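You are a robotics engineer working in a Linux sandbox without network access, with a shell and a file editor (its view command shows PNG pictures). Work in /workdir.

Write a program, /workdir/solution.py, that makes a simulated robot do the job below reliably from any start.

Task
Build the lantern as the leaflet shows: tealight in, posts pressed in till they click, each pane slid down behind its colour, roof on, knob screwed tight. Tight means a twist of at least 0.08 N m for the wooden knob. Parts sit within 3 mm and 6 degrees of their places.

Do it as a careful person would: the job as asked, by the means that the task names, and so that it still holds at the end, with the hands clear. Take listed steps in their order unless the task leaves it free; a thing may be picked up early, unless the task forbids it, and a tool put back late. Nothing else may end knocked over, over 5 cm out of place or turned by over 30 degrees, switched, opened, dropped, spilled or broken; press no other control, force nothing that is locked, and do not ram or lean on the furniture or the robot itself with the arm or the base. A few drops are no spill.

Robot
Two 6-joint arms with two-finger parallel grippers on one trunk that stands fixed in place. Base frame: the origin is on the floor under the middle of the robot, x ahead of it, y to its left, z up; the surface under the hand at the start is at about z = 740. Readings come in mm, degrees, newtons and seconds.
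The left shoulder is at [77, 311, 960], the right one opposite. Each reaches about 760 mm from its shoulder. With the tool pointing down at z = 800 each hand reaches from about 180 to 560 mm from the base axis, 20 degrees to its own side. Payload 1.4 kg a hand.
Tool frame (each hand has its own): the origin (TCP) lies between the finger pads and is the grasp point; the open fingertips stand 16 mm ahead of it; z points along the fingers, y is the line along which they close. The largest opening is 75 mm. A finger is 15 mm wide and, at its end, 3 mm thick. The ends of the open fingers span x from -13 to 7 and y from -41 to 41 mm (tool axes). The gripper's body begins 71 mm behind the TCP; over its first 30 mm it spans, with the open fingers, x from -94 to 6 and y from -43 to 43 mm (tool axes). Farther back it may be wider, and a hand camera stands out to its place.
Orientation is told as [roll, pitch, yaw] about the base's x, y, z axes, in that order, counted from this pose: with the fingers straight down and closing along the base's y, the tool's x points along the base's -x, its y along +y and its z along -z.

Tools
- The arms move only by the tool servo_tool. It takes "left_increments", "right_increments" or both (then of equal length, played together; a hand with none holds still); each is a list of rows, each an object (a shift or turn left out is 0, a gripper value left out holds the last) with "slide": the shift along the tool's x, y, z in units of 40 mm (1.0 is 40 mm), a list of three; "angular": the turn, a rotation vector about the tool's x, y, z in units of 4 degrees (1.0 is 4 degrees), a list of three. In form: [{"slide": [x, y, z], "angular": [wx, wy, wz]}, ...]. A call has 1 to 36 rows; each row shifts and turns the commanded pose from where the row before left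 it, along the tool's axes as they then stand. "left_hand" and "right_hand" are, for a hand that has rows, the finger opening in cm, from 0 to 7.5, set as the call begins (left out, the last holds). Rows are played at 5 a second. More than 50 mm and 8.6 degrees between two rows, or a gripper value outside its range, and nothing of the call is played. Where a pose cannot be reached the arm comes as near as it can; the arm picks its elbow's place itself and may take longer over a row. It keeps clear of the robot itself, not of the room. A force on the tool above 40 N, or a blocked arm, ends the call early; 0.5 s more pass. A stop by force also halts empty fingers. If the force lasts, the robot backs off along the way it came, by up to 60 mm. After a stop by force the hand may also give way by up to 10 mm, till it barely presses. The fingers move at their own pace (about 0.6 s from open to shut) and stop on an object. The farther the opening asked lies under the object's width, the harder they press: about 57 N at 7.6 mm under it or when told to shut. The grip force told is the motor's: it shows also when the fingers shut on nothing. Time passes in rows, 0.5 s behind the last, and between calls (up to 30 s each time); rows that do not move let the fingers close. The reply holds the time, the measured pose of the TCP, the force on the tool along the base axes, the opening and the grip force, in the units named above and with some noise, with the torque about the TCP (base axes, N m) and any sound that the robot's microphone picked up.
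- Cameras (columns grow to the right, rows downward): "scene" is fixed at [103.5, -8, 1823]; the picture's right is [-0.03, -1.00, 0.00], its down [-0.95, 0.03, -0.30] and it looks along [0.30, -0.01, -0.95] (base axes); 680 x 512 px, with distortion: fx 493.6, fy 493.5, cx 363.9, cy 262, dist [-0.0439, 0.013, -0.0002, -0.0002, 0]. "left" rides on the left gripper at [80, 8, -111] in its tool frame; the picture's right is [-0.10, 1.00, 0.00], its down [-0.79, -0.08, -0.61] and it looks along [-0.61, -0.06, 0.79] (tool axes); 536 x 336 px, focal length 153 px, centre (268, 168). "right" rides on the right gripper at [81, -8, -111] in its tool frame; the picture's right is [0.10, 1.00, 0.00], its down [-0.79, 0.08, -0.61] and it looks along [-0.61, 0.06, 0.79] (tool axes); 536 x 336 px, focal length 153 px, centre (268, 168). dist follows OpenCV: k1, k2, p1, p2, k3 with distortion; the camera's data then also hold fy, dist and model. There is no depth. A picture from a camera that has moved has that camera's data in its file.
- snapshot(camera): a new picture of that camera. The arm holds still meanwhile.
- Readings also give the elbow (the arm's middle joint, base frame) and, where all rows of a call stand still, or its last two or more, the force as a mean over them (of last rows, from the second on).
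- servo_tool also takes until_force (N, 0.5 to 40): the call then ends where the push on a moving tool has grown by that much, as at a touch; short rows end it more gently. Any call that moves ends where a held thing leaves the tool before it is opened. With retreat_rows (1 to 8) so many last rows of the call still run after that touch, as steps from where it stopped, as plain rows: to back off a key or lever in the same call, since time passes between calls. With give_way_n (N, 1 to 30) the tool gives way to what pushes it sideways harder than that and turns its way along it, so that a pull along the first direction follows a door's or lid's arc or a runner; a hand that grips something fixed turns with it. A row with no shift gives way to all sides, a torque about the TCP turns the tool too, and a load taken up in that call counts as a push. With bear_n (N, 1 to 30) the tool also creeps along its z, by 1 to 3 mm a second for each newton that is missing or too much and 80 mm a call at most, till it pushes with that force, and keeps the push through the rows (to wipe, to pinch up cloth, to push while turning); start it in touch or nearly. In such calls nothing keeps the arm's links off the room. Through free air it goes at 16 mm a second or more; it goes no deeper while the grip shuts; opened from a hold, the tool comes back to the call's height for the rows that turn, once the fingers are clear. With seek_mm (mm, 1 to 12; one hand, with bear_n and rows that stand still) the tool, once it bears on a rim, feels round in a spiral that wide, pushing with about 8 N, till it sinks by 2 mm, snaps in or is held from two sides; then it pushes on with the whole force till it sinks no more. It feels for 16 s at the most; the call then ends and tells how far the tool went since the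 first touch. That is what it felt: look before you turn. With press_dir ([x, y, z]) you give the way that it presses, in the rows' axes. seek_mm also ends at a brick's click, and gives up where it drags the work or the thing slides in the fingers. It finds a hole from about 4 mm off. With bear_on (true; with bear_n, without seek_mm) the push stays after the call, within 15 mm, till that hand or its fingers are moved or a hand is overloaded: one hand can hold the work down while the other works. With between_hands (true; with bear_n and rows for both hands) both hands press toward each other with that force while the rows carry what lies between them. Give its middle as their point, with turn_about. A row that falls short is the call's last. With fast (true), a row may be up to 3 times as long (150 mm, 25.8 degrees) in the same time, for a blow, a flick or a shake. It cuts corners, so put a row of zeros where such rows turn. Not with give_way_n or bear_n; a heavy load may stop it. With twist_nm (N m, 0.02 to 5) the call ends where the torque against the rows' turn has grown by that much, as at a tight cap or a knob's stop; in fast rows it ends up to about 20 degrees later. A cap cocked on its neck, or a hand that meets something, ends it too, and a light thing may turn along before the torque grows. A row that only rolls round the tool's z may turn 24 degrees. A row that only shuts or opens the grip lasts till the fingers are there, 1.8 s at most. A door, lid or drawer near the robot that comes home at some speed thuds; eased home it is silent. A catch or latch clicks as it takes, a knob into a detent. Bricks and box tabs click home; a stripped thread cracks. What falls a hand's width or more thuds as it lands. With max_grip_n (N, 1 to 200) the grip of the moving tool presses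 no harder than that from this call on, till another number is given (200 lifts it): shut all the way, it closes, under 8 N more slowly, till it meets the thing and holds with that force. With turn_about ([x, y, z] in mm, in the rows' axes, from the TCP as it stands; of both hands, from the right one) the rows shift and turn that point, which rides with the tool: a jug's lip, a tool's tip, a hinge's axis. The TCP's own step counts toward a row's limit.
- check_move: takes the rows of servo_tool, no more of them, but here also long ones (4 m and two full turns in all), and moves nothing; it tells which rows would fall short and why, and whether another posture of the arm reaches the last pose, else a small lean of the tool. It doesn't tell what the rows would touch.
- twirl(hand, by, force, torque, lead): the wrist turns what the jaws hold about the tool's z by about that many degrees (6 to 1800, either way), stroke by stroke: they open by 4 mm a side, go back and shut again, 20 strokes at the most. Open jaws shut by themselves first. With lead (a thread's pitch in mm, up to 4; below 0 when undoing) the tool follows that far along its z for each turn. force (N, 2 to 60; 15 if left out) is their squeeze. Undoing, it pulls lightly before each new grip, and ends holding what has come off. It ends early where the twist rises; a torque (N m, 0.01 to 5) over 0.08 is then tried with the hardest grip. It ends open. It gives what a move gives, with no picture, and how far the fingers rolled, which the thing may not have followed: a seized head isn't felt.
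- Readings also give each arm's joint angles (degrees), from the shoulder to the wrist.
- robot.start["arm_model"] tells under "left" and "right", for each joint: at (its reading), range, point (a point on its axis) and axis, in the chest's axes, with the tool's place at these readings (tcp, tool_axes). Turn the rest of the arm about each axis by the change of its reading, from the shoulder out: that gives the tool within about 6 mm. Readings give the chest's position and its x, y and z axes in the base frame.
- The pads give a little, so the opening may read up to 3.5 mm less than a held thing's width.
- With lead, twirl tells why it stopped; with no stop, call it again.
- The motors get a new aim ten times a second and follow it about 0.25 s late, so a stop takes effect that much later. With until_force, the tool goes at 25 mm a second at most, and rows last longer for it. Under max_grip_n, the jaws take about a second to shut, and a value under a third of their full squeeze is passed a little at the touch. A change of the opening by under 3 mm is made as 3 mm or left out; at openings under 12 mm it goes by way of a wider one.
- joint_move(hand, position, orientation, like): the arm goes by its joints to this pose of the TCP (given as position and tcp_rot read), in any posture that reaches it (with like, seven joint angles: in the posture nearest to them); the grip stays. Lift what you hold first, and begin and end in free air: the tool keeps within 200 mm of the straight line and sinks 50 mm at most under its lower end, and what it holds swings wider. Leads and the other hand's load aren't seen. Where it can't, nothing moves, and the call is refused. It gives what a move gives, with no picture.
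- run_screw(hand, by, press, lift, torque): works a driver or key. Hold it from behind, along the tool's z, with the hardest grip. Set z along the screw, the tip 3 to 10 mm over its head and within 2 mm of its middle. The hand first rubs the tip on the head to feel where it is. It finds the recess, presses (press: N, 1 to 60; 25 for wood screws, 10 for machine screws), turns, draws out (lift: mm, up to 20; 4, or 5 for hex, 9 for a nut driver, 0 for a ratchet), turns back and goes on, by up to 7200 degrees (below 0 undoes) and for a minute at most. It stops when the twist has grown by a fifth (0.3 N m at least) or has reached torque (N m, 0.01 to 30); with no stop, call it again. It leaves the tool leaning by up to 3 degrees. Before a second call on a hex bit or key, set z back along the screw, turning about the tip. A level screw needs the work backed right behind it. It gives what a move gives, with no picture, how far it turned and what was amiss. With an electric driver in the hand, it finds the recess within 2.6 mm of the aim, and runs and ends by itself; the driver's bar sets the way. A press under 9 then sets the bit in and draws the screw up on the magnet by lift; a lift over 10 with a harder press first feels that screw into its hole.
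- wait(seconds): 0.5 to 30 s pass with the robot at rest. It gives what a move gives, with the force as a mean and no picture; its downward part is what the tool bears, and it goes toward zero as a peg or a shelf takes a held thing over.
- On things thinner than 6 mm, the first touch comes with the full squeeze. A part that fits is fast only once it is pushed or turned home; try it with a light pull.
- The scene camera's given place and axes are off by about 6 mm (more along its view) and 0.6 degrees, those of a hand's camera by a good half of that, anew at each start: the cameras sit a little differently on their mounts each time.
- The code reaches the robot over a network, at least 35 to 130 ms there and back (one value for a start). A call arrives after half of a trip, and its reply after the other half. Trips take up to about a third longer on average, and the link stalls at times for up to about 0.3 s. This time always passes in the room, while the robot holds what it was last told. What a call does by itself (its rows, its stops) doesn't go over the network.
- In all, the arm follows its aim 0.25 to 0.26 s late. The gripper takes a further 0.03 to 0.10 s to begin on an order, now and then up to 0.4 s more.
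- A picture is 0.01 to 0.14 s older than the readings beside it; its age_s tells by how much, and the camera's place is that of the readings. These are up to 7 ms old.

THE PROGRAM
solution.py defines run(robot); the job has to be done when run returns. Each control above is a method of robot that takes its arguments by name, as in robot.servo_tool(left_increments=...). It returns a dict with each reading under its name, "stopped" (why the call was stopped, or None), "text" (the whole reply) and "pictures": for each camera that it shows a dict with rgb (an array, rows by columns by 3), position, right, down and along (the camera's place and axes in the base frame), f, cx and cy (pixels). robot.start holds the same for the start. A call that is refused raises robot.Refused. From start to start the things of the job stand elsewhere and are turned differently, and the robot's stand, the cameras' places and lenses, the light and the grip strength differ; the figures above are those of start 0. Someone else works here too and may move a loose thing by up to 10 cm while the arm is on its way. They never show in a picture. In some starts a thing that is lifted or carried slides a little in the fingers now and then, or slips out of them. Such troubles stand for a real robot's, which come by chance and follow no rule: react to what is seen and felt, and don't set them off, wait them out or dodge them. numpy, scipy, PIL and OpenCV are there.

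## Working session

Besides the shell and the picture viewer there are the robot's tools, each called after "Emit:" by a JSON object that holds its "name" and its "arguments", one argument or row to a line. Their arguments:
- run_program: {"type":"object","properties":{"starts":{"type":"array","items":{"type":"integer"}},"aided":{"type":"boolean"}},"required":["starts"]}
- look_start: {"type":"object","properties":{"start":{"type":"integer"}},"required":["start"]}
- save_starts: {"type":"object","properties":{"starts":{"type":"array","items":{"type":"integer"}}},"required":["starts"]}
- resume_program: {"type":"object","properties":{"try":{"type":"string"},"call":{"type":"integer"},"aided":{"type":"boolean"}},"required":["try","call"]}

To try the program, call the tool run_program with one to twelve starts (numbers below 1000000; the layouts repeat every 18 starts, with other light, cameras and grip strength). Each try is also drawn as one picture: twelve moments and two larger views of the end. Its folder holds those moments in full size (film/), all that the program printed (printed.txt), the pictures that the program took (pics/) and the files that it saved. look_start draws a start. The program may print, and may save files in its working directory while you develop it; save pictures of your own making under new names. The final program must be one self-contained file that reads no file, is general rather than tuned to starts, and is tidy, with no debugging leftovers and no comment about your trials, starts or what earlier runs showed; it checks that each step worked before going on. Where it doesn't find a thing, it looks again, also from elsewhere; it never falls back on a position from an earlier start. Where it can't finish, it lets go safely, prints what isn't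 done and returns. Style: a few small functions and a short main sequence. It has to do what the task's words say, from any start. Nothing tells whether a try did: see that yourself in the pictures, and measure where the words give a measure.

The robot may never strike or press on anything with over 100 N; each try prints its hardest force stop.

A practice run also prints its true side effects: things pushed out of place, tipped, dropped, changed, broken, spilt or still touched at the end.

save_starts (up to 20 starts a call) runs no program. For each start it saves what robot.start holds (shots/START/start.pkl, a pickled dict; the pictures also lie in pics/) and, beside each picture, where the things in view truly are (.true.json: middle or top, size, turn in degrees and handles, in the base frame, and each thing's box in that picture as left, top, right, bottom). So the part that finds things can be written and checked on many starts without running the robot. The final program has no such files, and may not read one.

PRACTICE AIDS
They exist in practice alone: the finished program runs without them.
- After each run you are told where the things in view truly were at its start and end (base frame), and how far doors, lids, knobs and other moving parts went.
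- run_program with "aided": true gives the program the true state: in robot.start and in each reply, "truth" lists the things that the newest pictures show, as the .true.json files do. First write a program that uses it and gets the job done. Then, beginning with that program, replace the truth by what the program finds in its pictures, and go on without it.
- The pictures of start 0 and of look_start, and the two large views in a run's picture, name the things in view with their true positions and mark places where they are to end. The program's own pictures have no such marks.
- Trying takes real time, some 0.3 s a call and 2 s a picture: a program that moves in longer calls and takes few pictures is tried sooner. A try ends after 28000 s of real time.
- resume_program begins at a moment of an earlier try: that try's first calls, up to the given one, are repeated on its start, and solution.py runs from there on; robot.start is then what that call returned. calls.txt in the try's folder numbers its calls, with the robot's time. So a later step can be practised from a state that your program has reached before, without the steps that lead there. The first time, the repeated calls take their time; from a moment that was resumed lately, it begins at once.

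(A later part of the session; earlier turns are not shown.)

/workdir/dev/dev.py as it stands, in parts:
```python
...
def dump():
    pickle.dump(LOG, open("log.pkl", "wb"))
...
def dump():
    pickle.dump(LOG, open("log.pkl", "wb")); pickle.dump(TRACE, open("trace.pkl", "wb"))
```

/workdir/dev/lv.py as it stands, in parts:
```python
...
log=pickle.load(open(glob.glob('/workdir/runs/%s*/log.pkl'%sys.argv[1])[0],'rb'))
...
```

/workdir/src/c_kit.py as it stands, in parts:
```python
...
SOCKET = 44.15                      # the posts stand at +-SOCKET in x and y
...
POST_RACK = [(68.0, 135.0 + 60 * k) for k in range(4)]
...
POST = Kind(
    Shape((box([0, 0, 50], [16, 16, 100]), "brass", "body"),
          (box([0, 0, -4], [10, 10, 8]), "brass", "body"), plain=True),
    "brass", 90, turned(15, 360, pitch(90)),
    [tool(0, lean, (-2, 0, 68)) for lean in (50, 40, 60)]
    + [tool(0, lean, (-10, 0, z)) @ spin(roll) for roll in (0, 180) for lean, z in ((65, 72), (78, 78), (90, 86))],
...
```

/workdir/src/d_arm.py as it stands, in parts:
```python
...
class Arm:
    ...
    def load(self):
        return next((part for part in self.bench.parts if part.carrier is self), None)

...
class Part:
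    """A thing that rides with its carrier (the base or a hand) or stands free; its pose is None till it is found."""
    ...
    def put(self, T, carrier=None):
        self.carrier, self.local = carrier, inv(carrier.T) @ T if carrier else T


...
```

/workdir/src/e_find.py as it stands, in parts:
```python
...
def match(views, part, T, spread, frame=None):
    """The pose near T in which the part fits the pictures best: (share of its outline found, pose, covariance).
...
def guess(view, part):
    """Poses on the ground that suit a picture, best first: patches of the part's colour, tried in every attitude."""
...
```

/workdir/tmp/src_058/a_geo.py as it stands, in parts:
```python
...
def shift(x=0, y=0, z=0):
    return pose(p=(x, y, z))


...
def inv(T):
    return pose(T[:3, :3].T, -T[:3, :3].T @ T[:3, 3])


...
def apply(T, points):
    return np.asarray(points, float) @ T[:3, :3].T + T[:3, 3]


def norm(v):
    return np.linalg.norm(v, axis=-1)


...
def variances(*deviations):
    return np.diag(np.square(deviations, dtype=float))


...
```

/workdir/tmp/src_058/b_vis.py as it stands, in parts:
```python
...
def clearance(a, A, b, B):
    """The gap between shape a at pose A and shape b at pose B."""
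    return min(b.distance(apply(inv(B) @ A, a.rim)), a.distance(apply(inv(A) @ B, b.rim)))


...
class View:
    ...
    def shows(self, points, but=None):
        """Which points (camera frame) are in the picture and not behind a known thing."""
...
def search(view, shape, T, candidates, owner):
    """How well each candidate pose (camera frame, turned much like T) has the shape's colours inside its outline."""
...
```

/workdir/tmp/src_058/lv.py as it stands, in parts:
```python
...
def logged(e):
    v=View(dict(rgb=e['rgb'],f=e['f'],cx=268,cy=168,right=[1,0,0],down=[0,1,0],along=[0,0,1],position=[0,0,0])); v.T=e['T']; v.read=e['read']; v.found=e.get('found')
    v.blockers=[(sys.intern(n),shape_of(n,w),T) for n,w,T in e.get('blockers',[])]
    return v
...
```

```bash
cd /workdir; grep -v "look [lr]\|swing\|sink\|fingers [lr]\|settled\|press " runs/063_start104/printed.txt | cut -c1-200 | sed -n 1,150p
```

```text
[22 30s] ===== tealight 0
[24 32s]    spot tealight 10 True [  57.  -386.2  -19.9    0.     0.8    0.1] [85.6 38.3 27.   1.2]
[27 37s]    spot tealight 11 True [  57.3 -385.9  -19.7   -0.5   -0.3    0.3] [92.7  2.3  0.4  0.  92.7]
[27 37s]   plan tealight 4.3 yaw -80 lean 26 -> yaw 20 lean 25 cpu 5
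[30 43s]      confirm tealight [12] 0.84 (0.84 0.84) moved [ 0.1 -0.1  0.7  0.7  0.6  0.5] | est [  57.4 -385.9  -11.8] true [  57. -386.  -13.] tilt 0
[32 44s]      confirm tealight [13] 0.80 (0.80 0.80) moved [ 0.   0.5 -0.2  0.4  0.2  0. ] | est [  57.4 -385.4  -11.9] true [  57. -386.  -13.] tilt 0
[34 46s]      confirm tealight [14] 0.91 (0.91 0.89) moved [-0.7 -0.7 -0.3 -0.7 -0.3  0. ] | est [  56.8 -386.1  -12.2] true [  57. -386.  -13.] tilt 0
[38 52s]      watch tealight [15] 0.89 (0.89 0.90) moved [-0.4  0.  -0.2 -0.  -0.1  0. ] | est [  56.1 -386.    21.8] true [  56. -386.   21.] tilt 0
[44 61s]      base? 0.83 [0.2 0.4 0. ]
[44 61s]      base? 0.80 [0.2 0.4 0. ]
[44 61s]      base? 0.70 [-0.3  0.2 -0.3]
[44 61s]      base? 0.69 [-0.3  0.3 -0.3]
[44 61s]      watch tealight [16, 17] 0.61 (0.61 0.60) moved [-0.6 -0.1  0.   0.  -0.1 -0. ] | est [-1.  -2.  33.8] true [-2. -3. 33.] tilt 1
[47 64s]      base? 0.78 [0.2 0.3 0.1]
[47 64s]      base? 0.72 [0.2 0.2 0.1]
[47 64s]      watch tealight [18, 19] 0.63 (0.63 0.63) moved [-0.3  0.1 -0.2  0.  -0.2 -0. ] | est [ 1.  -0.6 17.2] true [ 0. -1. 17.] tilt 0
[59 76s]      at_home tealight [20, 21] 0.93 () moved [-0.4 -0.3  0.4  0.8 -0.3 -0.2] | est [-0.5 -0.   2.6] true [-1.  0.  2.] tilt 0
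[61 85s] ===== post 1
[61 85s]   plan post 1.0 yaw -0 lean 50 -> yaw 0 lean 50 cpu 11
[63 88s]      confirm post [22] 0.77 (0.77 0.75) moved [ 0.7  0.7  0.4  0.1 -0.2 -0.1] | est [ 68.7 135.7  38.4] true [ 68. 135.  38.] tilt 0
[65 90s]      confirm post [23] 0.78 (0.78 0.78) moved [ 0.   0.1 -0.2 -0.  -0.2  0.1] | est [ 68.7 135.8  38.2] true [ 68. 135.  38.] tilt 0
[67 92s]      confirm post [24] 0.82 (0.82 0.79) moved [ 0.6  0.   0.2  0.1  0.1 -0.1] | est [ 69.3 135.8  38.5] true [ 68. 135.  38.] tilt 0
[73 99s] DROP post [ 59.7 132.7  33.1]
dropped on purpose; trying again
[80 109s]    spot roof 25 True [-35.7 220.8 -19.1  -0.6   0.2   8.1] [75.1 75.  72.9 16.5  3.2  4.1]
[82 111s]    spot roof 26 True [-35.9 220.7 -18.7  -0.   -0.5   8. ] [79.8 79.3 78.  41.7  6.   6.1 80.5]
[84 114s]    spot knob 27 True [ 20.  325.3  -7.2 -86.9  55.8  87. ] [87.3 87.1 59.6 55.  54.6 85. ]
[86 117s]    spot knob 28 True [ 19.9 325.5  -7.6 -86.   56.7  86. ] [84.3 84.5 82.9 51.5 84.5 48.  83. ]
[89 122s]    spot post 29 False None [65.9 58.3 51.3 56.2 23.4 32.9 20.5 20.7]
[91 125s]    spot post 30 False None [74.6 61.6 69.6 59.3 16.8 46.5 15.8 18.3]
[93 128s]    spot post 31 False None [46.  41.1 40.6 49.3 46.9 44.3  0.  10.6]
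[95 131s]    spot post 32 True [-81.9 185.3   0.2 -67.9  60.   78.9] [67.  67.  43.2 46.  27.4 28.1 10.9  9.5]
[97 135s]    spot post 33 False [-81.9 185.3   0.2 -67.9  60.   78.9] [57.  52.8 49.3 47.6 46.7 41.3 22.9]
[99 138s]    spot post 34 False None [68.2 63.  63.4 63.3 47.9 45.7 14.5  9. ]
[101 141s]    spot post 35 True [ -12.7  278.2    0.2  119.9   10.  -131.4] [36.2 52.3 36.1 48.  52.  49.1 14.9 23. ]
[103 146s]    spot post 36 False [ -12.7  278.2    0.2  119.9   10.  -131.4] [51.9 55.8 64.7 63.9 52.8 51.8 33.7]
[105 152s]    spot post 37 True [ 62.1 133.4  -4.8  -2.1  90.2   8.7] [55.  42.4 54.8 49.9 59.1 62.5  9.9 11.2]
[107 156s]    spot post 38 False [ 62.1 133.4  -4.8  -2.1  90.2   8.7] [66.2 58.2 49.4 54.  54.9 16.3 39.4]
[112 166s]    spot post 39 False None [58.4 18.9 63.7 16.1 58.6 72.5 24.  26.7]
[114 169s]    spot post 40 False None [26.8 10.3 10.8 27.9 27.2  3.1  0.  15.1]
[116 173s]    spot post 41 True [  28.4 -172.2  -13.   -68.8   67.4   71.9] [83.8 41.6 44.8 36.  85.8 39.4  0.  10. ]
[119 178s]    spot post 42 False [  28.4 -172.2  -13.   -68.8   67.4   71.9] [44.2 45.8 48.2 35.3 39.  41.3  0.9]
[122 183s]    spot post 43 True [  34.3 -144.8  -10.2  101.1   27.3 -112.7] [45.7 57.3 59.2 56.4 50.2 48.4  0.   6.5]
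[125 190s]    spot post 44 True [ -26.3 -213.4  -13.4   69.1   66.4  -69.1] [66.3 69.4 28.  37.8 63.7 57.3 10. ]
[125 190s]   plan post inf  cpu 43
no grip takes the post to its place; trying again
[129 198s]    spot post 45 True [  20.5 -165.9   -4.6  -69.5   69.6   68.9] [78.6 77.1 58.7 53.2 39.1 35.6  0.  11.8]
[132 203s]    spot post 46 False [  20.5 -165.9   -4.6  -69.5   69.6   68.9] [41.1 65.  43.5 38.6 47.1 41.   1.5]
[135 208s]    spot post 47 True [  -2.6 -137.8    3.4  -69.6   69.6   68.9] [18.8 54.8 21.6 58.2 46.5 62.2  0.1 10.4]
[137 212s]    spot post 48 False [  -2.6 -137.8    3.4  -69.6   69.6   68.9] [62.1 56.8 41.3 35.3 53.4 59.2  0. ]
[139 216s]    spot post 49 False None [13.6 13.9 22.3  7.6 15.8 11.6  9.9 16.3]
[141 219s]    spot post 50 True [  27.8 -167.5  -12.9  -68.9   70.8   69.2] [35.1 21.5 83.3 43.4 85.6 42.4  0.6 10.9]
[144 225s]    spot post 51 False [  27.8 -167.5  -12.9  -68.9   70.8   69.2] [70.9 74.9 73.7 75.6 53.4 51.1  1.5]
[147 232s]    spot post 52 False None [57.2 50.8 54.8 48.2 40.1 41.2  0.1  8.9]
[149 236s]    spot post 53 True [  15.1 -189.6  -14.4   68.7   72.   -68.6] [56.3 84.5 49.2 49.4 50.2 52.2  4.7 16. ]
[151 240s]    spot post 54 True [ -5.6 -47.6   3.8  88.1  48.4 -75.5] [85.9 83.6 54.4 10.6 28.2 33.   0. ]
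[151 240s]   plan post inf  cpu 61
[156 252s]      confirm post [55] 0.16 (0.04 0.16) moved [-3.3 -0.6  1.6 -1.9 -1.2  2.6] | est [-25.2 -91.2   4.7] true [111. 131.  17.] tilt 69
the post is not where it was; trying again
[160 258s]    spot post 56 True [  18.5 -240.3  -14.1  -69.3   68.5   69.6] [79.1 78.8 49.4 37.7 49.2 43.5  3.6  3.6]
[163 262s]    spot post 57 False [  18.5 -240.3  -14.1  -69.3   68.5   69.6] [13.3 20.8 32.6 28.6 35.  28.6  0. ]
[166 266s]    spot post 58 False None [36.4 47.1 43.9 51.3 21.7 19.9  5.4  5.4]
[168 270s]    spot post 59 True [ -4.6 -48.2   3.7  86.3  57.3 -84.9] [58.6 66.1 47.5 51.2 45.1 25.8 77.1 77.1]
[171 276s]    spot post 60 True [  21.5 -292.8  -15.6  -68.7   67.2   73.3] [65.9 59.2 62.4 72.8 36.6 32.6  2.6]
[171 276s]   plan post inf  cpu 75
no grip takes the post to its place; trying again
[175 283s]    spot post 61 True [  7.7 -55.6   3.5  92.7  51.6 -91.7] [10.8 39.2 32.  42.2 24.7 17.2  0.  48.6]
[178 288s]    spot post 62 False [  7.7 -55.6   3.5  92.7  51.6 -91.7] [27.6 33.1 19.  17.3 30.6 33.2  3.5]
[181 292s]    spot post 63 True [  16.7 -213.9  -12.8  -69.8   69.1   69.1] [35.2 40.7 51.8 49.  34.3 52.7  8.6  5.7]
[184 297s]    spot post 64 False [  16.7 -213.9  -12.8  -69.8   69.1   69.1] [28.1 24.2 33.6 17.4 23.2 34.7  0.1]
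[186 301s]    spot post 65 True [ -5.6 -47.9   3.7  85.7  57.9 -84.5] [17.7 54.7 19.1 55.6 47.9 62.   7.8 72.4]
[189 307s]    spot post 66 True [  16.9 -297.7  -10.9  -70.4   69.8   67.1] [77.1 75.6 32.9 27.5 35.  35.2  2.4]
[189 307s]   plan post inf  cpu 86
no grip takes the post to its place; trying again
[193 314s]    spot post 67 True [  7.3 -56.3   3.5  92.8  51.8 -91.7] [10.4 21.4  7.3  9.6 15.1 11.6  5.7 47.3]
[196 320s]    spot post 68 False [  7.3 -56.3   3.5  92.8  51.8 -91.7] [73.4 49.4 33.8 27.9 37.7 37.2  2.8]
[199 323s]    spot post 69 True [  17.1 -121.8  -12.8   69.4   69.1  -69.1] [48.7 49.3  8.3 49.4 32.3 49.9  3.4  6. ]
[202 328s]    spot post 70 False [  17.1 -121.8  -12.8   69.4   69.1  -69.1] [25.1 23.2 33.1 23.1 26.3 34.9  0. ]
[204 332s]    spot post 71 True [ -5.4 -48.2   3.7  85.9  57.8 -84.5] [ 8.6 60.1 74.8 55.  13.  51.9 11.4 74.7]
[207 338s]    spot post 72 True [  21.1 -330.5  -11.2  -87.7   56.5   87.1] [72.4 75.4 31.9 30.2 68.6 58.6  1.8]
[207 338s]   plan post inf  cpu 97
[212 353s]      confirm post [73] 0.00 (0.00 0.00) moved [-0.  0.  0.  0.  0.  0.] | est [   1.7 -288.8  -11.7] true [111. 131.  17.] tilt 69
the post is not where it was; trying again
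[217 360s]    spot post 74 True [  10.6 -167.8  -12.3  -69.6   69.6   68.9] [ 6.2  9.9 46.4 14.9 49.7 16.8  0.   0. ]
[220 365s]    spot post 75 False [  10.6 -167.8  -12.3  -69.6   69.6   68.9] [55.8 49.4 53.4 51.3 27.2 46.8  0.7]
[222 368s]    spot post 76 True [  5.6 -77.1  -5.   69.6  68.8 -68.9] [28.4 12.9  6.7 20.9 45.6 49.   0.   0. ]
[225 373s]    spot post 77 False [  5.6 -77.1  -5.   69.6  68.8 -68.9] [59.3 52.6 52.4 50.2 30.  40.3  1. ]
[228 378s]    spot post 78 True [  -2.6 -137.9    3.3  -69.5   69.4   68.9] [ 8.6 56.1 11.4 49.4 48.5 62.2  0.   0. ]
[230 382s]    spot post 79 False [  -2.6 -137.9    3.3  -69.5   69.4   68.9] [70.4 51.3 64.9 55.6 55.3 50.7  0. ]
[232 386s]    spot post 80 False None [15.8  8.1  7.7  7.5 17.7 33.   0.   0. ]
[234 389s]    spot post 81 True [  27.3 -172.5  -12.7  -69.    67.7   71.5] [84.7 82.8 44.4 39.1 67.5 13.6  0.   0. ]
[237 393s]    spot post 82 False [  27.3 -172.5  -12.7  -69.    67.7   71.5] [65.8 67.6 41.1 40.  58.6 34.9  2.4]
[240 398s]    spot post 83 True [ -41.8 -195.9   -0.4  -29.3   91.3   25.5] [55.6 55.8 43.7 49.7 60.1 50.6  1.1  1.1]
[243 405s]    spot post 84 False [ -41.8 -195.9   -0.4  -29.3   91.3   25.5] [36.2 44.7 22.1 65.7 61.9 53.4  5.5]
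[246 411s]    spot post 85 False None [63.3 59.7 55.4 52.8 50.3 39.2 34.8 34.8]
[250 423s]    spot post 86 True [ 58.3 141.5   1.6  17.8  98.9 -21.4] [45.2 40.5 42.3 38.  54.4 50.9  0.   0. ]
[253 429s]    spot post 87 False [ 58.3 141.5   1.6  17.8  98.9 -21.4] [72.2 79.2 65.5 38.7 64.8 54.5 11.6]
[256 434s]    spot post 88 False None [59.5 59.2 23.2 28.4 26.3 28.7  0.   0. ]
[258 438s]    spot post 89 False None [69.5 66.9 70.4 68.7 24.6 21.6  0.   0. ]
[260 441s]    spot post 90 True [ -12.8  278.3    0.5  120.1   11.2 -132.3] [38.9 43.1 37.4 46.6 49.5 49.3  0.   0. ]
[262 446s]    spot post 91 False [ -12.8  278.3    0.5  120.1   11.2 -132.3] [55.9 56.5 62.7 67.1 51.9 49.5 22.8]
[264 452s]    spot post 92 True [  14.8 -334.3  -10.1  -86.1   58.7   84.6] [57.9 50.3 65.6 70.6 35.5 31.5 72.7 72.7]
[268 461s]    spot post 93 False None [41.4 28.3 10.1 33.8 78.7 51.3  0.   0. ]
[270 463s]    spot post 94 False None [21.7 41.   8.3 55.5 59.9 31.6  0.5  0.5]
[272 465s]    spot post 95 True [-24.3 -67.1   4.8  76.3  67.3 -76.7] [18.6 51.  18.4 59.3 35.  42.7  0.   0. ]
[275 471s]    spot post 96 True [  37.1 -270.8  -12.4  -94.8   38.4  108.4] [72.8 42.4 72.3 62.7 45.7 48.4  4.2]
[275 471s]   plan post inf  cpu 139
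no grip takes the post to its place; trying again
[279 478s]    spot post 97 True [   7.  -194.   -12.4  -69.9   70.5   68.1] [57.9 55.5 42.7 40.8 49.9 47.9  2.   0. ]
[282 483s]    spot post 98 False [   7.  -194.   -12.4  -69.9   70.5   68.1] [52.  46.2 32.8 48.4 26.7 42.4  0. ]
[285 488s]    spot post 99 False None [82.4 87.4 67.4 59.1 64.6 43.7  7.4  0.6]
[287 491s]    spot post 100 False None [61.6 80.2 73.4 18.6 13.9 63.3 11.4  0. ]
[289 494s]    spot post 101 False None [30.9 30.1 25.7  8.2 35.8 26.6 17.7  0. ]
[291 497s]    spot post 102 True [  13.  -170.7    3.8  -69.5   78.5   60.2] [81.9 38.2 45.  31.8 81.6 43.5  1.8  0. ]
[294 502s]    spot post 103 False [  13.  -170.7    3.8  -69.5   78.5   60.2] [60.5 62.6 64.9 63.2 50.6 43.7  3.2]
[297 507s]    spot post 104 False None [56.6 54.4 58.7 57.4 48.9 47.5  0.6  0. ]
[299 512s]    spot post 105 False None [54.9 54.5 55.1 43.6 55.4 39.  24.7 34.1]
[303 522s]    spot post 106 True [ 66.7 138.9   0.3  20.5  96.8 -20.1] [48.8 49.1 42.2 40.4 53.3 47.4  0.   0. ]
[306 528s]    spot post 107 False [ 66.7 138.9   0.3  20.5  96.8 -20.1] [73.6 82.  54.9 43.7 72.6 58.   7.5]
[310 537s]    spot post 108 False None [61.7 58.8 24.5 24.2 25.1 26.   0.   0. ]
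[312 540s]    spot post 109 False None [73.2 68.8 36.2 70.7 71.9 61.7  4.  26.8]
[314 543s]    spot post 110 True [  -9.9  278.    -1.3  117.5    9.3 -134.7] [39.6 46.3 35.6 49.4 50.  46.3 11.4  0. ]
[316 548s]    spot post 111 False [  -9.9  278.    -1.3  117.5    9.3 -134.7] [59.2 56.8 57.8 44.4 56.  50.5 37.2]
[318 554s]    spot post 112 True [  14.5 -334.3  -10.2  -86.1   58.6   84.6] [50.6 54.7 54.2 53.6 41.  45.1 24.1 71.5]
[322 564s]    spot post 113 False None [20.4 70.3 36.9 47.7 52.3 54.9  2.   0.1]
[324 566s]    spot post 114 True [-12.  -46.6   5.3  69.9  70.6 -67.6] [28.  24.8 11.7 27.4 55.7 53.1  7.2  0.4]
[327 572s]    spot post 115 True [ 62.7 123.9   7.1 -16.9  94.6  17.8] [31.8 49.4 33.7 49.5 35.9 38.7  0. ]
[330 580s]   plan post inf  cpu 170
[333 589s]      confirm post [116] 0.34 (0.22 0.34) moved [  5.1  -3.5  -0.2  -0.6   1.6 -10.9] | est [110.3 137.6   2.5] true [111. 131.  17.] tilt 69
the post is not where it was; trying again
[337 594s]    spot post 117 True [ 51.6 132.3  -3.9   2.1  89.4  -0. ] [55.4 33.3 49.2 45.4 44.3 44.6 19.8 19.8]
[339 597s]    spot post 118 False [ 51.6 132.3  -3.9   2.1  89.4  -0. ] [59.6 57.6 56.6 56.  56.1 55.5 51.5]
[341 600s]    spot post 119 True [ 146.1  129.    -0.5 -129.9    0.   122.9] [30.4 32.1 52.5 48.4 51.7 14.6 25.4 25.4]
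[343 603s]    spot post 120 False [ 146.1  129.    -0.5 -129.9    0.   122.9] [44.5 46.9 41.1 47.2 23.8 38.7 45.7]
[346 610s]    spot post 121 False None [51.5 41.  54.4 26.2 49.3 50.3 15.5 15.5]
[348 612s]    spot post 122 False None [59.4 64.2 66.2 27.6 25.4 24.  19.  19. ]
[350 616s]    spot post 123 False None [71.4 63.5 48.5 72.7 70.1 42.2 22.5 22.5]
[352 618s]    spot post 124 True [  -8.1  279.5    2.2  120.9    9.1 -128.6] [47.4 43.  43.5 45.6 49.8 45.8 24.4 24.4]
[354 624s]    spot post 125 False [  -8.1  279.5    2.2  120.9    9.1 -128.6] [53.1 56.6 55.9 54.  47.4 49.  44.9]
[356 630s]    spot post 126 True [ 151.7  146.5   -9.8  119.9   15.1 -130.8] [62.5 60.6 73.4 71.9 49.5 73.8 59.3 59.3]
[358 633s]    spot post 127 False [ 151.7  146.5   -9.8  119.9   15.1 -130.8] [72.6 71.9 71.5 62.  57.9 58.5 40.7]
[363 644s]    spot post 128 True [ 66.7 117.2   7.2 -29.3  90.3  27.9] [49.4 42.5 66.  45.9 65.5 64.1 58.3 58.3]
[366 651s]    spot post 129 False [ 66.7 117.2   7.2 -29.3  90.3  27.9] [53.7 49.  40.6 55.1 31.2 49.9 56.1]
[369 659s]    spot post 130 True [ 66.2 118.7   5.7 -27.3  88.4  26.2] [34.2 32.4 31.8 16.4 20.2  7.4 41.1 41.1]
[372 666s]    spot post 131 False [ 66.2 118.7   5.7 -27.3  88.4  26.2] [54.6 48.6 55.8 56.  47.5 46.3 54.1]
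[375 672s]    spot post 132 True [  20.6 -169.6   -5.   -68.4   74.9   66.4] [84.3 49.7 42.7 86.4 48.2 27.2 69.5 69.5]
[378 676s]    spot post 133 False [  20.6 -169.6   -5.   -68.4   74.9   66.4] [40.2 54.8 51.8 51.  67.3 45.6  3.1]
[381 681s]    spot post 134 True [ 64.4 120.9   6.8 -25.   90.6  23.8] [52.5 55.7 50.2 48.9 51.8 45.9 61.2 61.2]
[384 687s]    spot post 135 False [ 64.4 120.9   6.8 -25.   90.6  23.8] [51.7 56.2 46.7 43.2 57.9 38.3 58.5]
[386 692s]    spot post 136 True [ -28.9 -215.9  -12.    44.6   82.6  -44.1] [55.1 54.5 80.1 74.2 56.  37.5 64.4 64.4]
```

```bash
cd /workdir; python src/lv.py 063_start104 1.6 2 44 60 38 87
```

```text
(no output)
```

View /workdir/tmp/a.png

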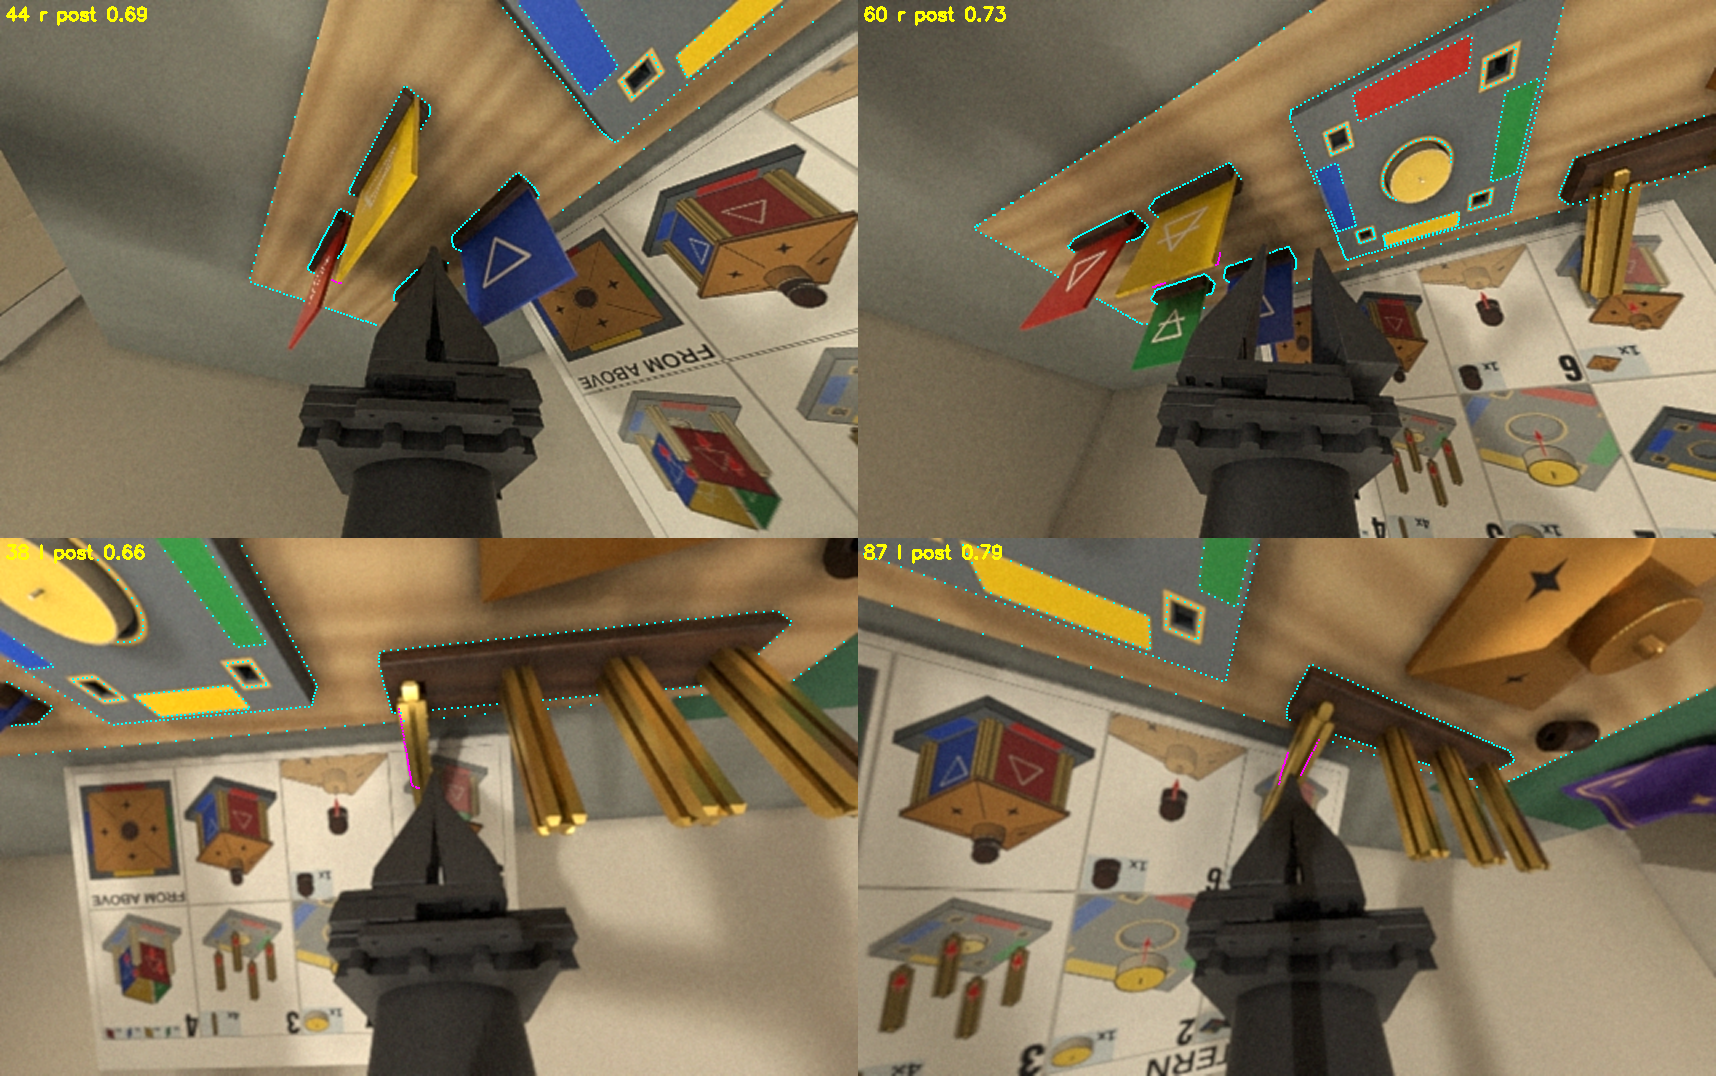

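```bash
cd /workdir; cat src/replay.py; echo ------; cat src/offline.py; echo -----; cat tmp/x_slip.py; ls tmp/*.py; nproc; ls runs | cut -d_ -f1 | uniq | tail -12
```

```text
"""replay.py VARIANT RUN... : locates the logged views anew and compares the fitted parts with the truth"""
import sys,re,os; variant,runs=sys.argv[1],sys.argv[2:]
exec(open('/workdir/src/offline.py').read())
if variant!='-': exec(open(variant).read())
LAST=int(os.environ.get('LAST',999)); allE=[]
for d in sorted(sum([glob.glob('/workdir/runs/%s*'%r) for r in runs],[])):
    L=pickle.load(open(d+'/log.pkl','rb')); b=restore(sorted(glob.glob(d+'/cp_*.pkl'),key=lambda f:int(f.split('_')[-1][:-4]))[0])
    b.board.shape=BOARD; b.base.shape=BASE
    b0=[np.array(t['centre'])-[57,-160,29] for t in L[8]['truth']+L[9]['truth']+L[10]['truth'] if t['name']=='blue glass pane'][0]
    old,new,fo,fn=[],[],[],[]; worst=(0,)
    for i,e in enumerate(L[:LAST]):
        if i<10 or 'blockers' not in e: continue
        arm=getattr(b,e['side']); arm.q,arm.reading=e['q'],e['reading']; v=logged(e)
        bl=[({'board':b.board,'base':b.base}.get(n,n),s,T) for n,s,T in v.blockers]
        def furnish(view,camera):
            view.T=camera; view.blockers=[(o,s,inv(camera)@o.T if not isinstance(o,str) else T) for o,s,T in bl]
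        arm.furnish=furnish; arm.locate(v); fo.append(e['found']); fn.append(v.found)
        ms=[m for m in e['marks'] if m['name']!='base']
        if ms and (m:=max(ms,key=lambda m:m['found']))['found']>.55:
            mid=apply(m['T'],shape_of(m['name']).middle); tr=[np.array(t['centre'])-b0 for t in e['truth'] if m['name'].split()[0] in t['name'] and 'centre' in t]
            if not tr: continue
            t=min(tr,key=lambda t:norm(t-mid))
            if norm(t-mid)<20:
                old.append(mid-t); new.append(apply(v.T@inv(e['T']),mid)-t); worst=max(worst,(round(norm(new[-1]),1),i,m['name']))
    old,new=norm(np.array(old)),norm(np.array(new)); allE.append((old.mean(),new.mean(),old.max(),new.max()))
    print(d[-11:],'mean %.2f -> %.2f max %.1f -> %.1f'%allE[-1],'found %.2f -> %.2f, low %d -> %d'%(np.mean(fo),np.mean(fn),(np.array(fo)<.45).sum(),(np.array(fn)<.45).sum()),worst,flush=True)
print(np.mean(allE,0).round(2).tolist())
------
"""Restores a checkpoint offline, with stub motions."""
import sys; _argv=sys.argv; sys.argv=['x']
exec(open('/workdir/src/plantest.py').read())
sys.argv=_argv
def restore(path):
    class U(pickle.Unpickler):
        def persistent_load(self, k): return None if k == "robot" else eval(k, globals())
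    b=U(open(path,'rb')).load()[1]; return b
def why(arm,T,opening,load=None,but=None):
    own=[('hand',hand_shape(round(opening),arm.sign),T)]+([('load',load.shape,T@load.local)] if load else [])
    things=[('surr',SURROUNDINGS,np.eye(4)),('trunk',TRUNK,inv(arm.bench.frame))]+[(p.name,p.shape,p.T) for p in arm.bench.known() if p is not load and p is not but]
    r=[(round(clearance(s,P,s2,P2),1),n,n2) for n,s,P in own for n2,s2,P2 in things]
    r+=[(round(clearance(s,P,hand_shape(round(arm.other.width),-arm.sign),arm.other.T)-25,1),n,'other') for n,s,P in own]
    return min(r)
-----

# lets one post go on purpose just above its rack, to exercise the recovery
_pick, DROPS = pick, {}
def pick(arm, part, grip):
    if not DROPS:
        DROPS["rng"] = rng = np.random.default_rng(int(abs(arm.robot.start["left_position"][0] * 1000 + arm.robot.start["right_position"][2] * 10)))
        DROPS["todo"] = [int(rng.integers(1, 5))]
    k, rng = arm.bench.parts.index(part), DROPS["rng"]
    if k not in DROPS["todo"]:
        return _pick(arm, part, grip)
    DROPS["todo"].remove(k)
    grasp(arm, part, grip)
    arm.line(shift(z=rng.uniform(35, 56)) @ arm.T, step=8)
    arm.line(shift(*rng.normal(size=2) * 4) @ arm.T @ pitch(rng.normal() * 8), step=8)
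    say("DROP", part.name, part.T[:3, 3])
    arm.fingers(min(arm.width + 12, 75))
    raise Trouble("dropped on purpose")
def _early(arm, part):
    if part.is_pane: raise RuntimeError("enough")
wrap(G, "insist", None, _early)
tmp/body.py
tmp/body2.py
tmp/cal.py
tmp/cal2.py
tmp/calset.py
tmp/calset2.py
tmp/chk.py
tmp/conf.py
tmp/conf2.py
tmp/dbg.py
tmp/drift.py
tmp/e1.py
tmp/e2.py
tmp/e3.py
tmp/ed.py
tmp/exp_knob.py
tmp/ff.py
tmp/fills.py
tmp/flip.py
tmp/flip2.py
tmp/flip3.py
tmp/homes.py
tmp/ik.py
tmp/jumps.py
tmp/k.py
tmp/kcol.py
tmp/kcol2.py
tmp/kcol3.py
tmp/knobs.py
tmp/kv.py
tmp/lagq.py
tmp/lying.py
tmp/mc.py
tmp/mont.py
tmp/o.py
tmp/old_plantest.py
tmp/plat.py
tmp/press.py
tmp/redo.py
tmp/replay.py
tmp/respot.py
tmp/roofs.py
tmp/seat.py
tmp/sh.py
tmp/short.py
tmp/sinktest.py
tmp/solution_059.py
tmp/stalls.py
tmp/stiff.py
tmp/stiff2.py
tmp/stop.py
tmp/t.py
tmp/t1.py
tmp/t2.py
tmp/tab.py
tmp/track.py
tmp/v1.py
tmp/v2.py
tmp/why.py
tmp/why2.py
tmp/wr.py
tmp/x1.py
tmp/x2.py
tmp/x_base.py
tmp/x_drop.py
tmp/x_knob.py
tmp/x_post.py
tmp/x_seek.py
tmp/x_slip.py
tmp/z.py
2
052
053
054
055
056
057
058
059
060
061
062
063
```

```bash
cd /workdir; cat tmp/respot.py; ls runs | grep -E "^06[01]" | tr '\n' ' '; grep -c "spot post" runs/0{4,5,6}*/printed.txt | grep -v ":0" | tr '\n' ' '
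```

```text
import sys,re,time; runs=sys.argv[1:]; sys.argv=['x']
exec(open('/workdir/src/lv.py').read())
m0=match; got=[]
def match(*a): r=m0(*a); got.append(r[0]); return r
S={}
for d in sorted(sum([glob.glob('/workdir/runs/%s*'%r) for r in runs],[])):
    L=pickle.load(open(d+'/log.pkl','rb'))
    for l in open(d+'/printed.txt'):
        m=re.search(r'spot (.*?) (\d+) (True|False) (\[.*?\]|None)',l)
        if m:
            name,i=m[1],int(m[2]); e=L[i]; v=logged(e); k=kind_of(name)
            if name!="roof": continue
            close=any(b[0]==name for b in v.blockers)
            v.blockers=[b for b in v.blockers if b[0]!=name]; got.clear()
            p=Part(name,k.shape,None,k); t=time.time(); r=spot(v,p,[],.4)
            tr=[t for t in e['truth'] if name.split()[0] in t['name']]
            b0=[np.array(t['centre'])-[57,-160,29] for t in L[8]['truth']+L[9]['truth']+L[10]['truth'] if t['name']=='blue glass pane'][0]
            err=norm(apply(p.T,k.shape.middle)+b0-tr[0]['centre']) if r and tr else 99
            S.setdefault((name,'close' if close else 'far','good' if err<12 else 'bad'),[]).append('%.0f'%(100*max(got,default=0))+('' if err<12 else '(%s:%d)'%(d[-11:].replace('_start','/'),i)))
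for k in sorted(S): print(k,' '.join(sorted(S[k])))
060_start216 060_start217 061_start217 runs/044_start76/printed.txt:13 runs/044_start77/printed.txt:12 runs/044_start78/printed.txt:12 runs/044_start79/printed.txt:12 runs/044_start80/printed.txt:15 runs/044_start81/printed.txt:6 runs/044_start82/printed.txt:12 runs/044_start83/printed.txt:12 runs/044_start84/printed.txt:12 runs/044_start85/printed.txt:12 runs/044_start86/printed.txt:10 runs/044_start87/printed.txt:12 runs/046_start100/printed.txt:12 runs/046_start101/printed.txt:12 runs/046_start102/printed.txt:12 runs/046_start103/printed.txt:20 runs/046_start104/printed.txt:12 runs/046_start105/printed.txt:12 runs/046_start106/printed.txt:27 runs/046_start107/printed.txt:6 runs/047_start100/printed.txt:8 runs/047_start102/printed.txt:10 runs/047_start104/printed.txt:16 runs/047_start108/printed.txt:13 runs/047_start109/printed.txt:6 runs/047_start110/printed.txt:12 runs/047_start111/printed.txt:10 runs/047_start112/printed.txt:6 runs/062_start235/printed.txt:43 runs/063_start100/printed.txt:34 runs/063_start101/printed.txt:10 runs/063_start102/printed.txt:2 runs/063_start103/printed.txt:95 runs/063_start104/printed.txt:184 runs/063_start105/printed.txt:6 runs/063_start106/printed.txt:6 runs/063_start107/printed.txt:24 runs/063_start108/printed.txt:6 runs/063_start109/printed.txt:2 runs/063_start216/printed.txt:4 runs/063_start235/printed.txt:20 
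```

```bash
cd /workdir; cat > tmp/respost.py <<'EOF'
import sys,re,time,os; variant,runs=sys.argv[1],sys.argv[2:]; sys.argv=['x']
exec(open('/workdir/src/lv.py').read())
if variant!='-': exec(open(variant).read())
PLACES=np.array([[x,y,38] for x,y in POST_RACK]+[[i*SOCKET,j*SOCKET,45] for i in (1,-1) for j in (1,-1)])
def standing(mid): return norm(PLACES-mid).min()<9
out=[]
for d in sorted(sum([glob.glob('/workdir/runs/%s*'%r) for r in runs],[])):
    L=pickle.load(open(d+'/log.pkl','rb'))
    if not L[9].get('truth'): continue
    b0=[np.array(t['centre'])-[57,-160,29] for t in L[8]['truth']+L[9]['truth']+L[10]['truth'] if t['name']=='blue glass pane'][0]
    last=None; n=0
    for l in open(d+'/printed.txt'):
        m=re.search(r'spot post (\d+) (True|False)',l)
        if not m: continue
        n+=1
        if n>40: break
        i=int(m[1]); e=L[i]; v=logged(e)
        own=[b for b in v.blockers if b[0]=='post' and not standing(apply(v.T@b[2],POST.shape.middle))]
        v.blockers=[b for b in v.blockers if not any(b is o for o in own)]
        likely=[m_['T0'] for m_ in e['marks'][-1:]]
        p=Part('post',POST.shape,None,POST); p.source=np.eye(4); t=time.time(); 
        r=spot(v,p,likely,.65 if own else .4)
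        tr=[t for t in e['truth'] if 'post' in t['name'] and 'centre' in t and not standing(np.array(t['centre'])-b0)]
        err=tilt=99
        if r and tr:
            t=min(tr,key=lambda t:norm(apply(p.T,POST.shape.middle)+b0-t['centre']))
            err=norm(apply(p.T,POST.shape.middle)+b0-t['centre']); tilt=abs(np.degrees(np.arccos(p.T[2,2]))-t['tilt'])
        out.append((d[-12:].replace('_start','/'),i,bool(own),r,round(err),round(tilt)))
pickle.dump(out,open('/workdir/tmp/respost_%s.pkl'%os.path.basename(variant),'wb'))
for close in (False,True):
    o=[x for x in out if x[2]==close]
    print('close' if close else 'far  ','n',len(o),'good',sum(x[3] and x[4]<9 for x in o),'near',sum(x[3] and 9<=x[4]<30 for x in o),'false',sum(x[3] and x[4]>=30 for x in o),'none',sum(not x[3] for x in o))
print('close not good:',[(x[0],x[1],x[4],x[5]) for x in out if x[2] and x[3] and x[4]>=9])
EOF
cat > tmp/va.py <<'EOF'
def spot(view, part, likely, least):
    def has_room(T, lift):
        return all(clearance(part.shape, shift(z=lift) @ T, shape, view.T @ P) > -2
                   for owner, shape, P in view.blockers if owner is not part)
    def in_sight(T):
        return view.shows(apply(inv(view.T) @ T, part.shape.rim), part).mean() > SHARE
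    spread, handled, guesses = variances(4, 4, 2, part.kind.tilt, part.kind.tilt, 6), part.source is not None, []
    for T in guess(view, part):
        ray = view.T[:3, 3] - apply(T, part.shape.middle)
        ray /= ray[2]
        for P in [shift(*ray * z) @ T for z in (LIFTS if handled else (0,))]:
            if len(guesses) < 6 and has_room(P, 9) and in_sight(P):
                propped = block_diag(np.outer(ray, ray) * RAY**2, variances(TILT, TILT, 0))
                guesses.append(match([view], part, P, spread + handled * propped))
                break
    matches = [match([view], part, T, spread) for T in likely]
    matches += [m for m in guesses if has_room(m[1], 4 if handled else 9)]
    found, T, spread = max([m for m in matches if in_sight(m[1])], key=first, default=(0, None, None))
    if found > least:
        part.put(T)
        part.spread = spread
    return found > least
SHARE,TILT,RAY,LIFTS=0.35,7,6,(0,8,16)
EOF
(cat tmp/va.py; echo "TILT,RAY=12,9") > tmp/vb.py
export OMP_NUM_THREADS=1
(time python tmp/respost.py - 044 046 047 062_start235 063 > tmp/r0.txt 2>&1) 2>&1 | grep real &
python tmp/respost.py tmp/va.py 044 046 047 062_start235 063 > tmp/ra.txt 2>&1; wait; cat tmp/r0.txt tmp/ra.txt
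```

```text
real	6m48.029s
far   n 306 good 120 near 64 false 64 none 58
close n 262 good 112 near 24 false 30 none 96
close not good: [('/044/78', 67, 13, 0), ('/044/79', 41, 15, 2), ('/044/80', 57, 85, 7), ('/044/80', 71, 77, 7), ('/044/81', 51, 226, 99), ('/044/81', 54, 9, 2), ('/044/82', 31, 160, 91), ('/044/83', 72, 16, 11), ('/044/83', 75, 15, 10), ('/044/85', 69, 164, 1), ('/044/87', 34, 31, 1), ('046/100', 68, 13, 0), ('046/103', 77, 12, 17), ('046/104', 55, 13, 4), ('046/104', 61, 13, 1), ('046/105', 47, 24, 11), ('046/105', 52, 14, 19), ('046/106', 65, 20, 16), ('047/100', 58, 9, 5), ('047/100', 66, 13, 0), ('047/100', 106, 15, 1), ('047/102', 39, 15, 0), ('047/102', 44, 38, 25), ('047/104', 37, 33, 2), ('047/104', 41, 35, 1), ('047/108', 40, 10, 3), ('047/109', 68, 10, 4), ('047/110', 36, 45, 0), ('047/110', 41, 48, 0), ('047/110', 44, 48, 1), ('047/110', 49, 41, 0), ('047/110', 62, 15, 1), ('062/235', 31, 33, 0), ('062/235', 34, 33, 0), ('062/235', 56, 17, 0), ('063/101', 42, 17, 0), ('063/103', 70, 115, 26), ('063/103', 83, 115, 25), ('063/103', 85, 326, 25), ('063/103', 90, 35, 26), ('063/104', 44, 419, 22), ('063/104', 54, 259, 22), ('063/104', 60, 389, 20), ('063/104', 66, 392, 21), ('063/105', 40, 17, 13), ('063/105', 48, 16, 1), ('063/107', 57, 43, 9), ('063/107', 59, 43, 12), ('063/107', 61, 123, 10), ('063/107', 66, 58, 8), ('063/107', 69, 55, 17), ('063/107', 73, 30, 13), ('063/108', 40, 12, 0), ('063/235', 69, 325, 0)]
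far   n 306 good 123 near 61 false 60 none 62
close n 262 good 113 near 26 false 17 none 106
close not good: [('/044/78', 67, 13, 0), ('/044/79', 41, 15, 2), ('/044/80', 57, 85, 7), ('/044/80', 71, 77, 7), ('/044/81', 51, 226, 99), ('/044/81', 54, 9, 2), ('/044/82', 31, 160, 91), ('/044/83', 72, 16, 11), ('/044/83', 75, 15, 10), ('/044/85', 69, 164, 1), ('/044/87', 34, 31, 1), ('046/100', 68, 13, 0), ('046/103', 77, 12, 17), ('046/104', 55, 13, 4), ('046/104', 61, 13, 1), ('046/105', 52, 14, 19), ('046/106', 65, 20, 16), ('047/100', 58, 9, 5), ('047/100', 66, 13, 0), ('047/100', 106, 15, 1), ('047/102', 39, 15, 0), ('047/102', 44, 38, 25), ('047/104', 37, 33, 2), ('047/108', 40, 10, 3), ('047/109', 68, 10, 4), ('047/110', 44, 10, 4), ('047/110', 49, 9, 5), ('047/110', 62, 15, 1), ('063/101', 42, 17, 0), ('063/103', 70, 115, 26), ('063/103', 83, 115, 25), ('063/103', 90, 55, 28), ('063/105', 40, 17, 13), ('063/105', 48, 16, 1), ('063/107', 57, 43, 9), ('063/107', 59, 43, 12), ('063/107', 61, 44, 15), ('063/107', 66, 58, 8), ('063/107', 69, 55, 17), ('063/107', 73, 27, 8), ('063/108', 40, 12, 0), ('063/235', 69, 325, 0), ('063/235', 71, 10, 7)]
```

```bash
cd /workdir; (cat tmp/va.py; echo "POST.rests = POST.rests + turned(15, 360, pitch(70)) + turned(15, 360, pitch(110))") > tmp/vc.py
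export OMP_NUM_THREADS=1
python tmp/respost.py tmp/vb.py 047 062_start235 063 > tmp/rb.txt 2>&1 &
python tmp/respost.py tmp/vc.py 047 062_start235 063 > tmp/rc.txt 2>&1; wait; cat tmp/rb.txt tmp/rc.txt
python - <<'EOF'
import pickle
out=[x for x in pickle.load(open('/workdir/tmp/respost_va.py.pkl','rb')) if x[0].strip('/')[:3] in('047','062','063')]
for close in (False,True):
    o=[x for x in out if x[2]==close]
    print('close' if close else 'far  ','n',len(o),'good',sum(x[3] and x[4]<9 for x in o),'near',sum(x[3] and 9<=x[4]<30 for x in o),'false',sum(x[3] and x[4]>=30 for x in o),'none',sum(not x[3] for x in o))
EOF
```

```text
far   n 175 good 60 near 33 false 41 none 41
close n 140 good 50 near 12 false 11 none 67
close not good: [('047/100', 58, 9, 5), ('047/102', 39, 17, 0), ('047/102', 44, 31, 10), ('047/108', 40, 15, 2), ('047/110', 44, 10, 4), ('047/110', 49, 9, 5), ('047/111', 51, 145, 93), ('047/111', 66, 14, 0), ('063/101', 42, 17, 1), ('063/101', 47, 16, 0), ('063/103', 70, 115, 24), ('063/103', 83, 114, 26), ('063/103', 90, 56, 26), ('063/105', 48, 17, 1), ('063/106', 50, 15, 16), ('063/107', 57, 43, 9), ('063/107', 59, 43, 12), ('063/107', 61, 44, 15), ('063/107', 64, 51, 7), ('063/107', 66, 58, 8), ('063/107', 73, 25, 7), ('063/235', 69, 324, 0), ('063/235', 71, 12, 9)]
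far   n 175 good 71 near 39 false 44 none 21
close n 140 good 56 near 19 false 14 none 51
close not good: [('047/100', 58, 9, 5), ('047/100', 66, 13, 0), ('047/100', 106, 15, 1), ('047/102', 39, 15, 0), ('047/102', 44, 14, 11), ('047/104', 31, 256, 109), ('047/104', 37, 33, 2), ('047/108', 40, 282, 16), ('047/109', 60, 10, 26), ('047/109', 68, 10, 4), ('047/110', 44, 10, 4), ('047/110', 49, 10, 17), ('047/110', 62, 15, 1), ('047/111', 51, 114, 69), ('062/235', 36, 96, 23), ('062/235', 56, 25, 19), ('063/101', 42, 17, 0), ('063/103', 70, 115, 26), ('063/103', 83, 115, 25), ('063/103', 90, 14, 46), ('063/104', 33, 46, 45), ('063/104', 42, 31, 39), ('063/105', 40, 17, 13), ('063/105', 48, 16, 1), ('063/106', 50, 15, 16), ('063/107', 57, 43, 9), ('063/107', 59, 135, 10), ('063/107', 61, 44, 15), ('063/107', 69, 55, 17), ('063/107', 73, 27, 8), ('063/108', 40, 12, 0), ('063/235', 69, 325, 0), ('063/235', 71, 20, 15)]
far   n 175 good 62 near 33 false 42 none 38
close n 140 good 51 near 15 false 11 none 63
```

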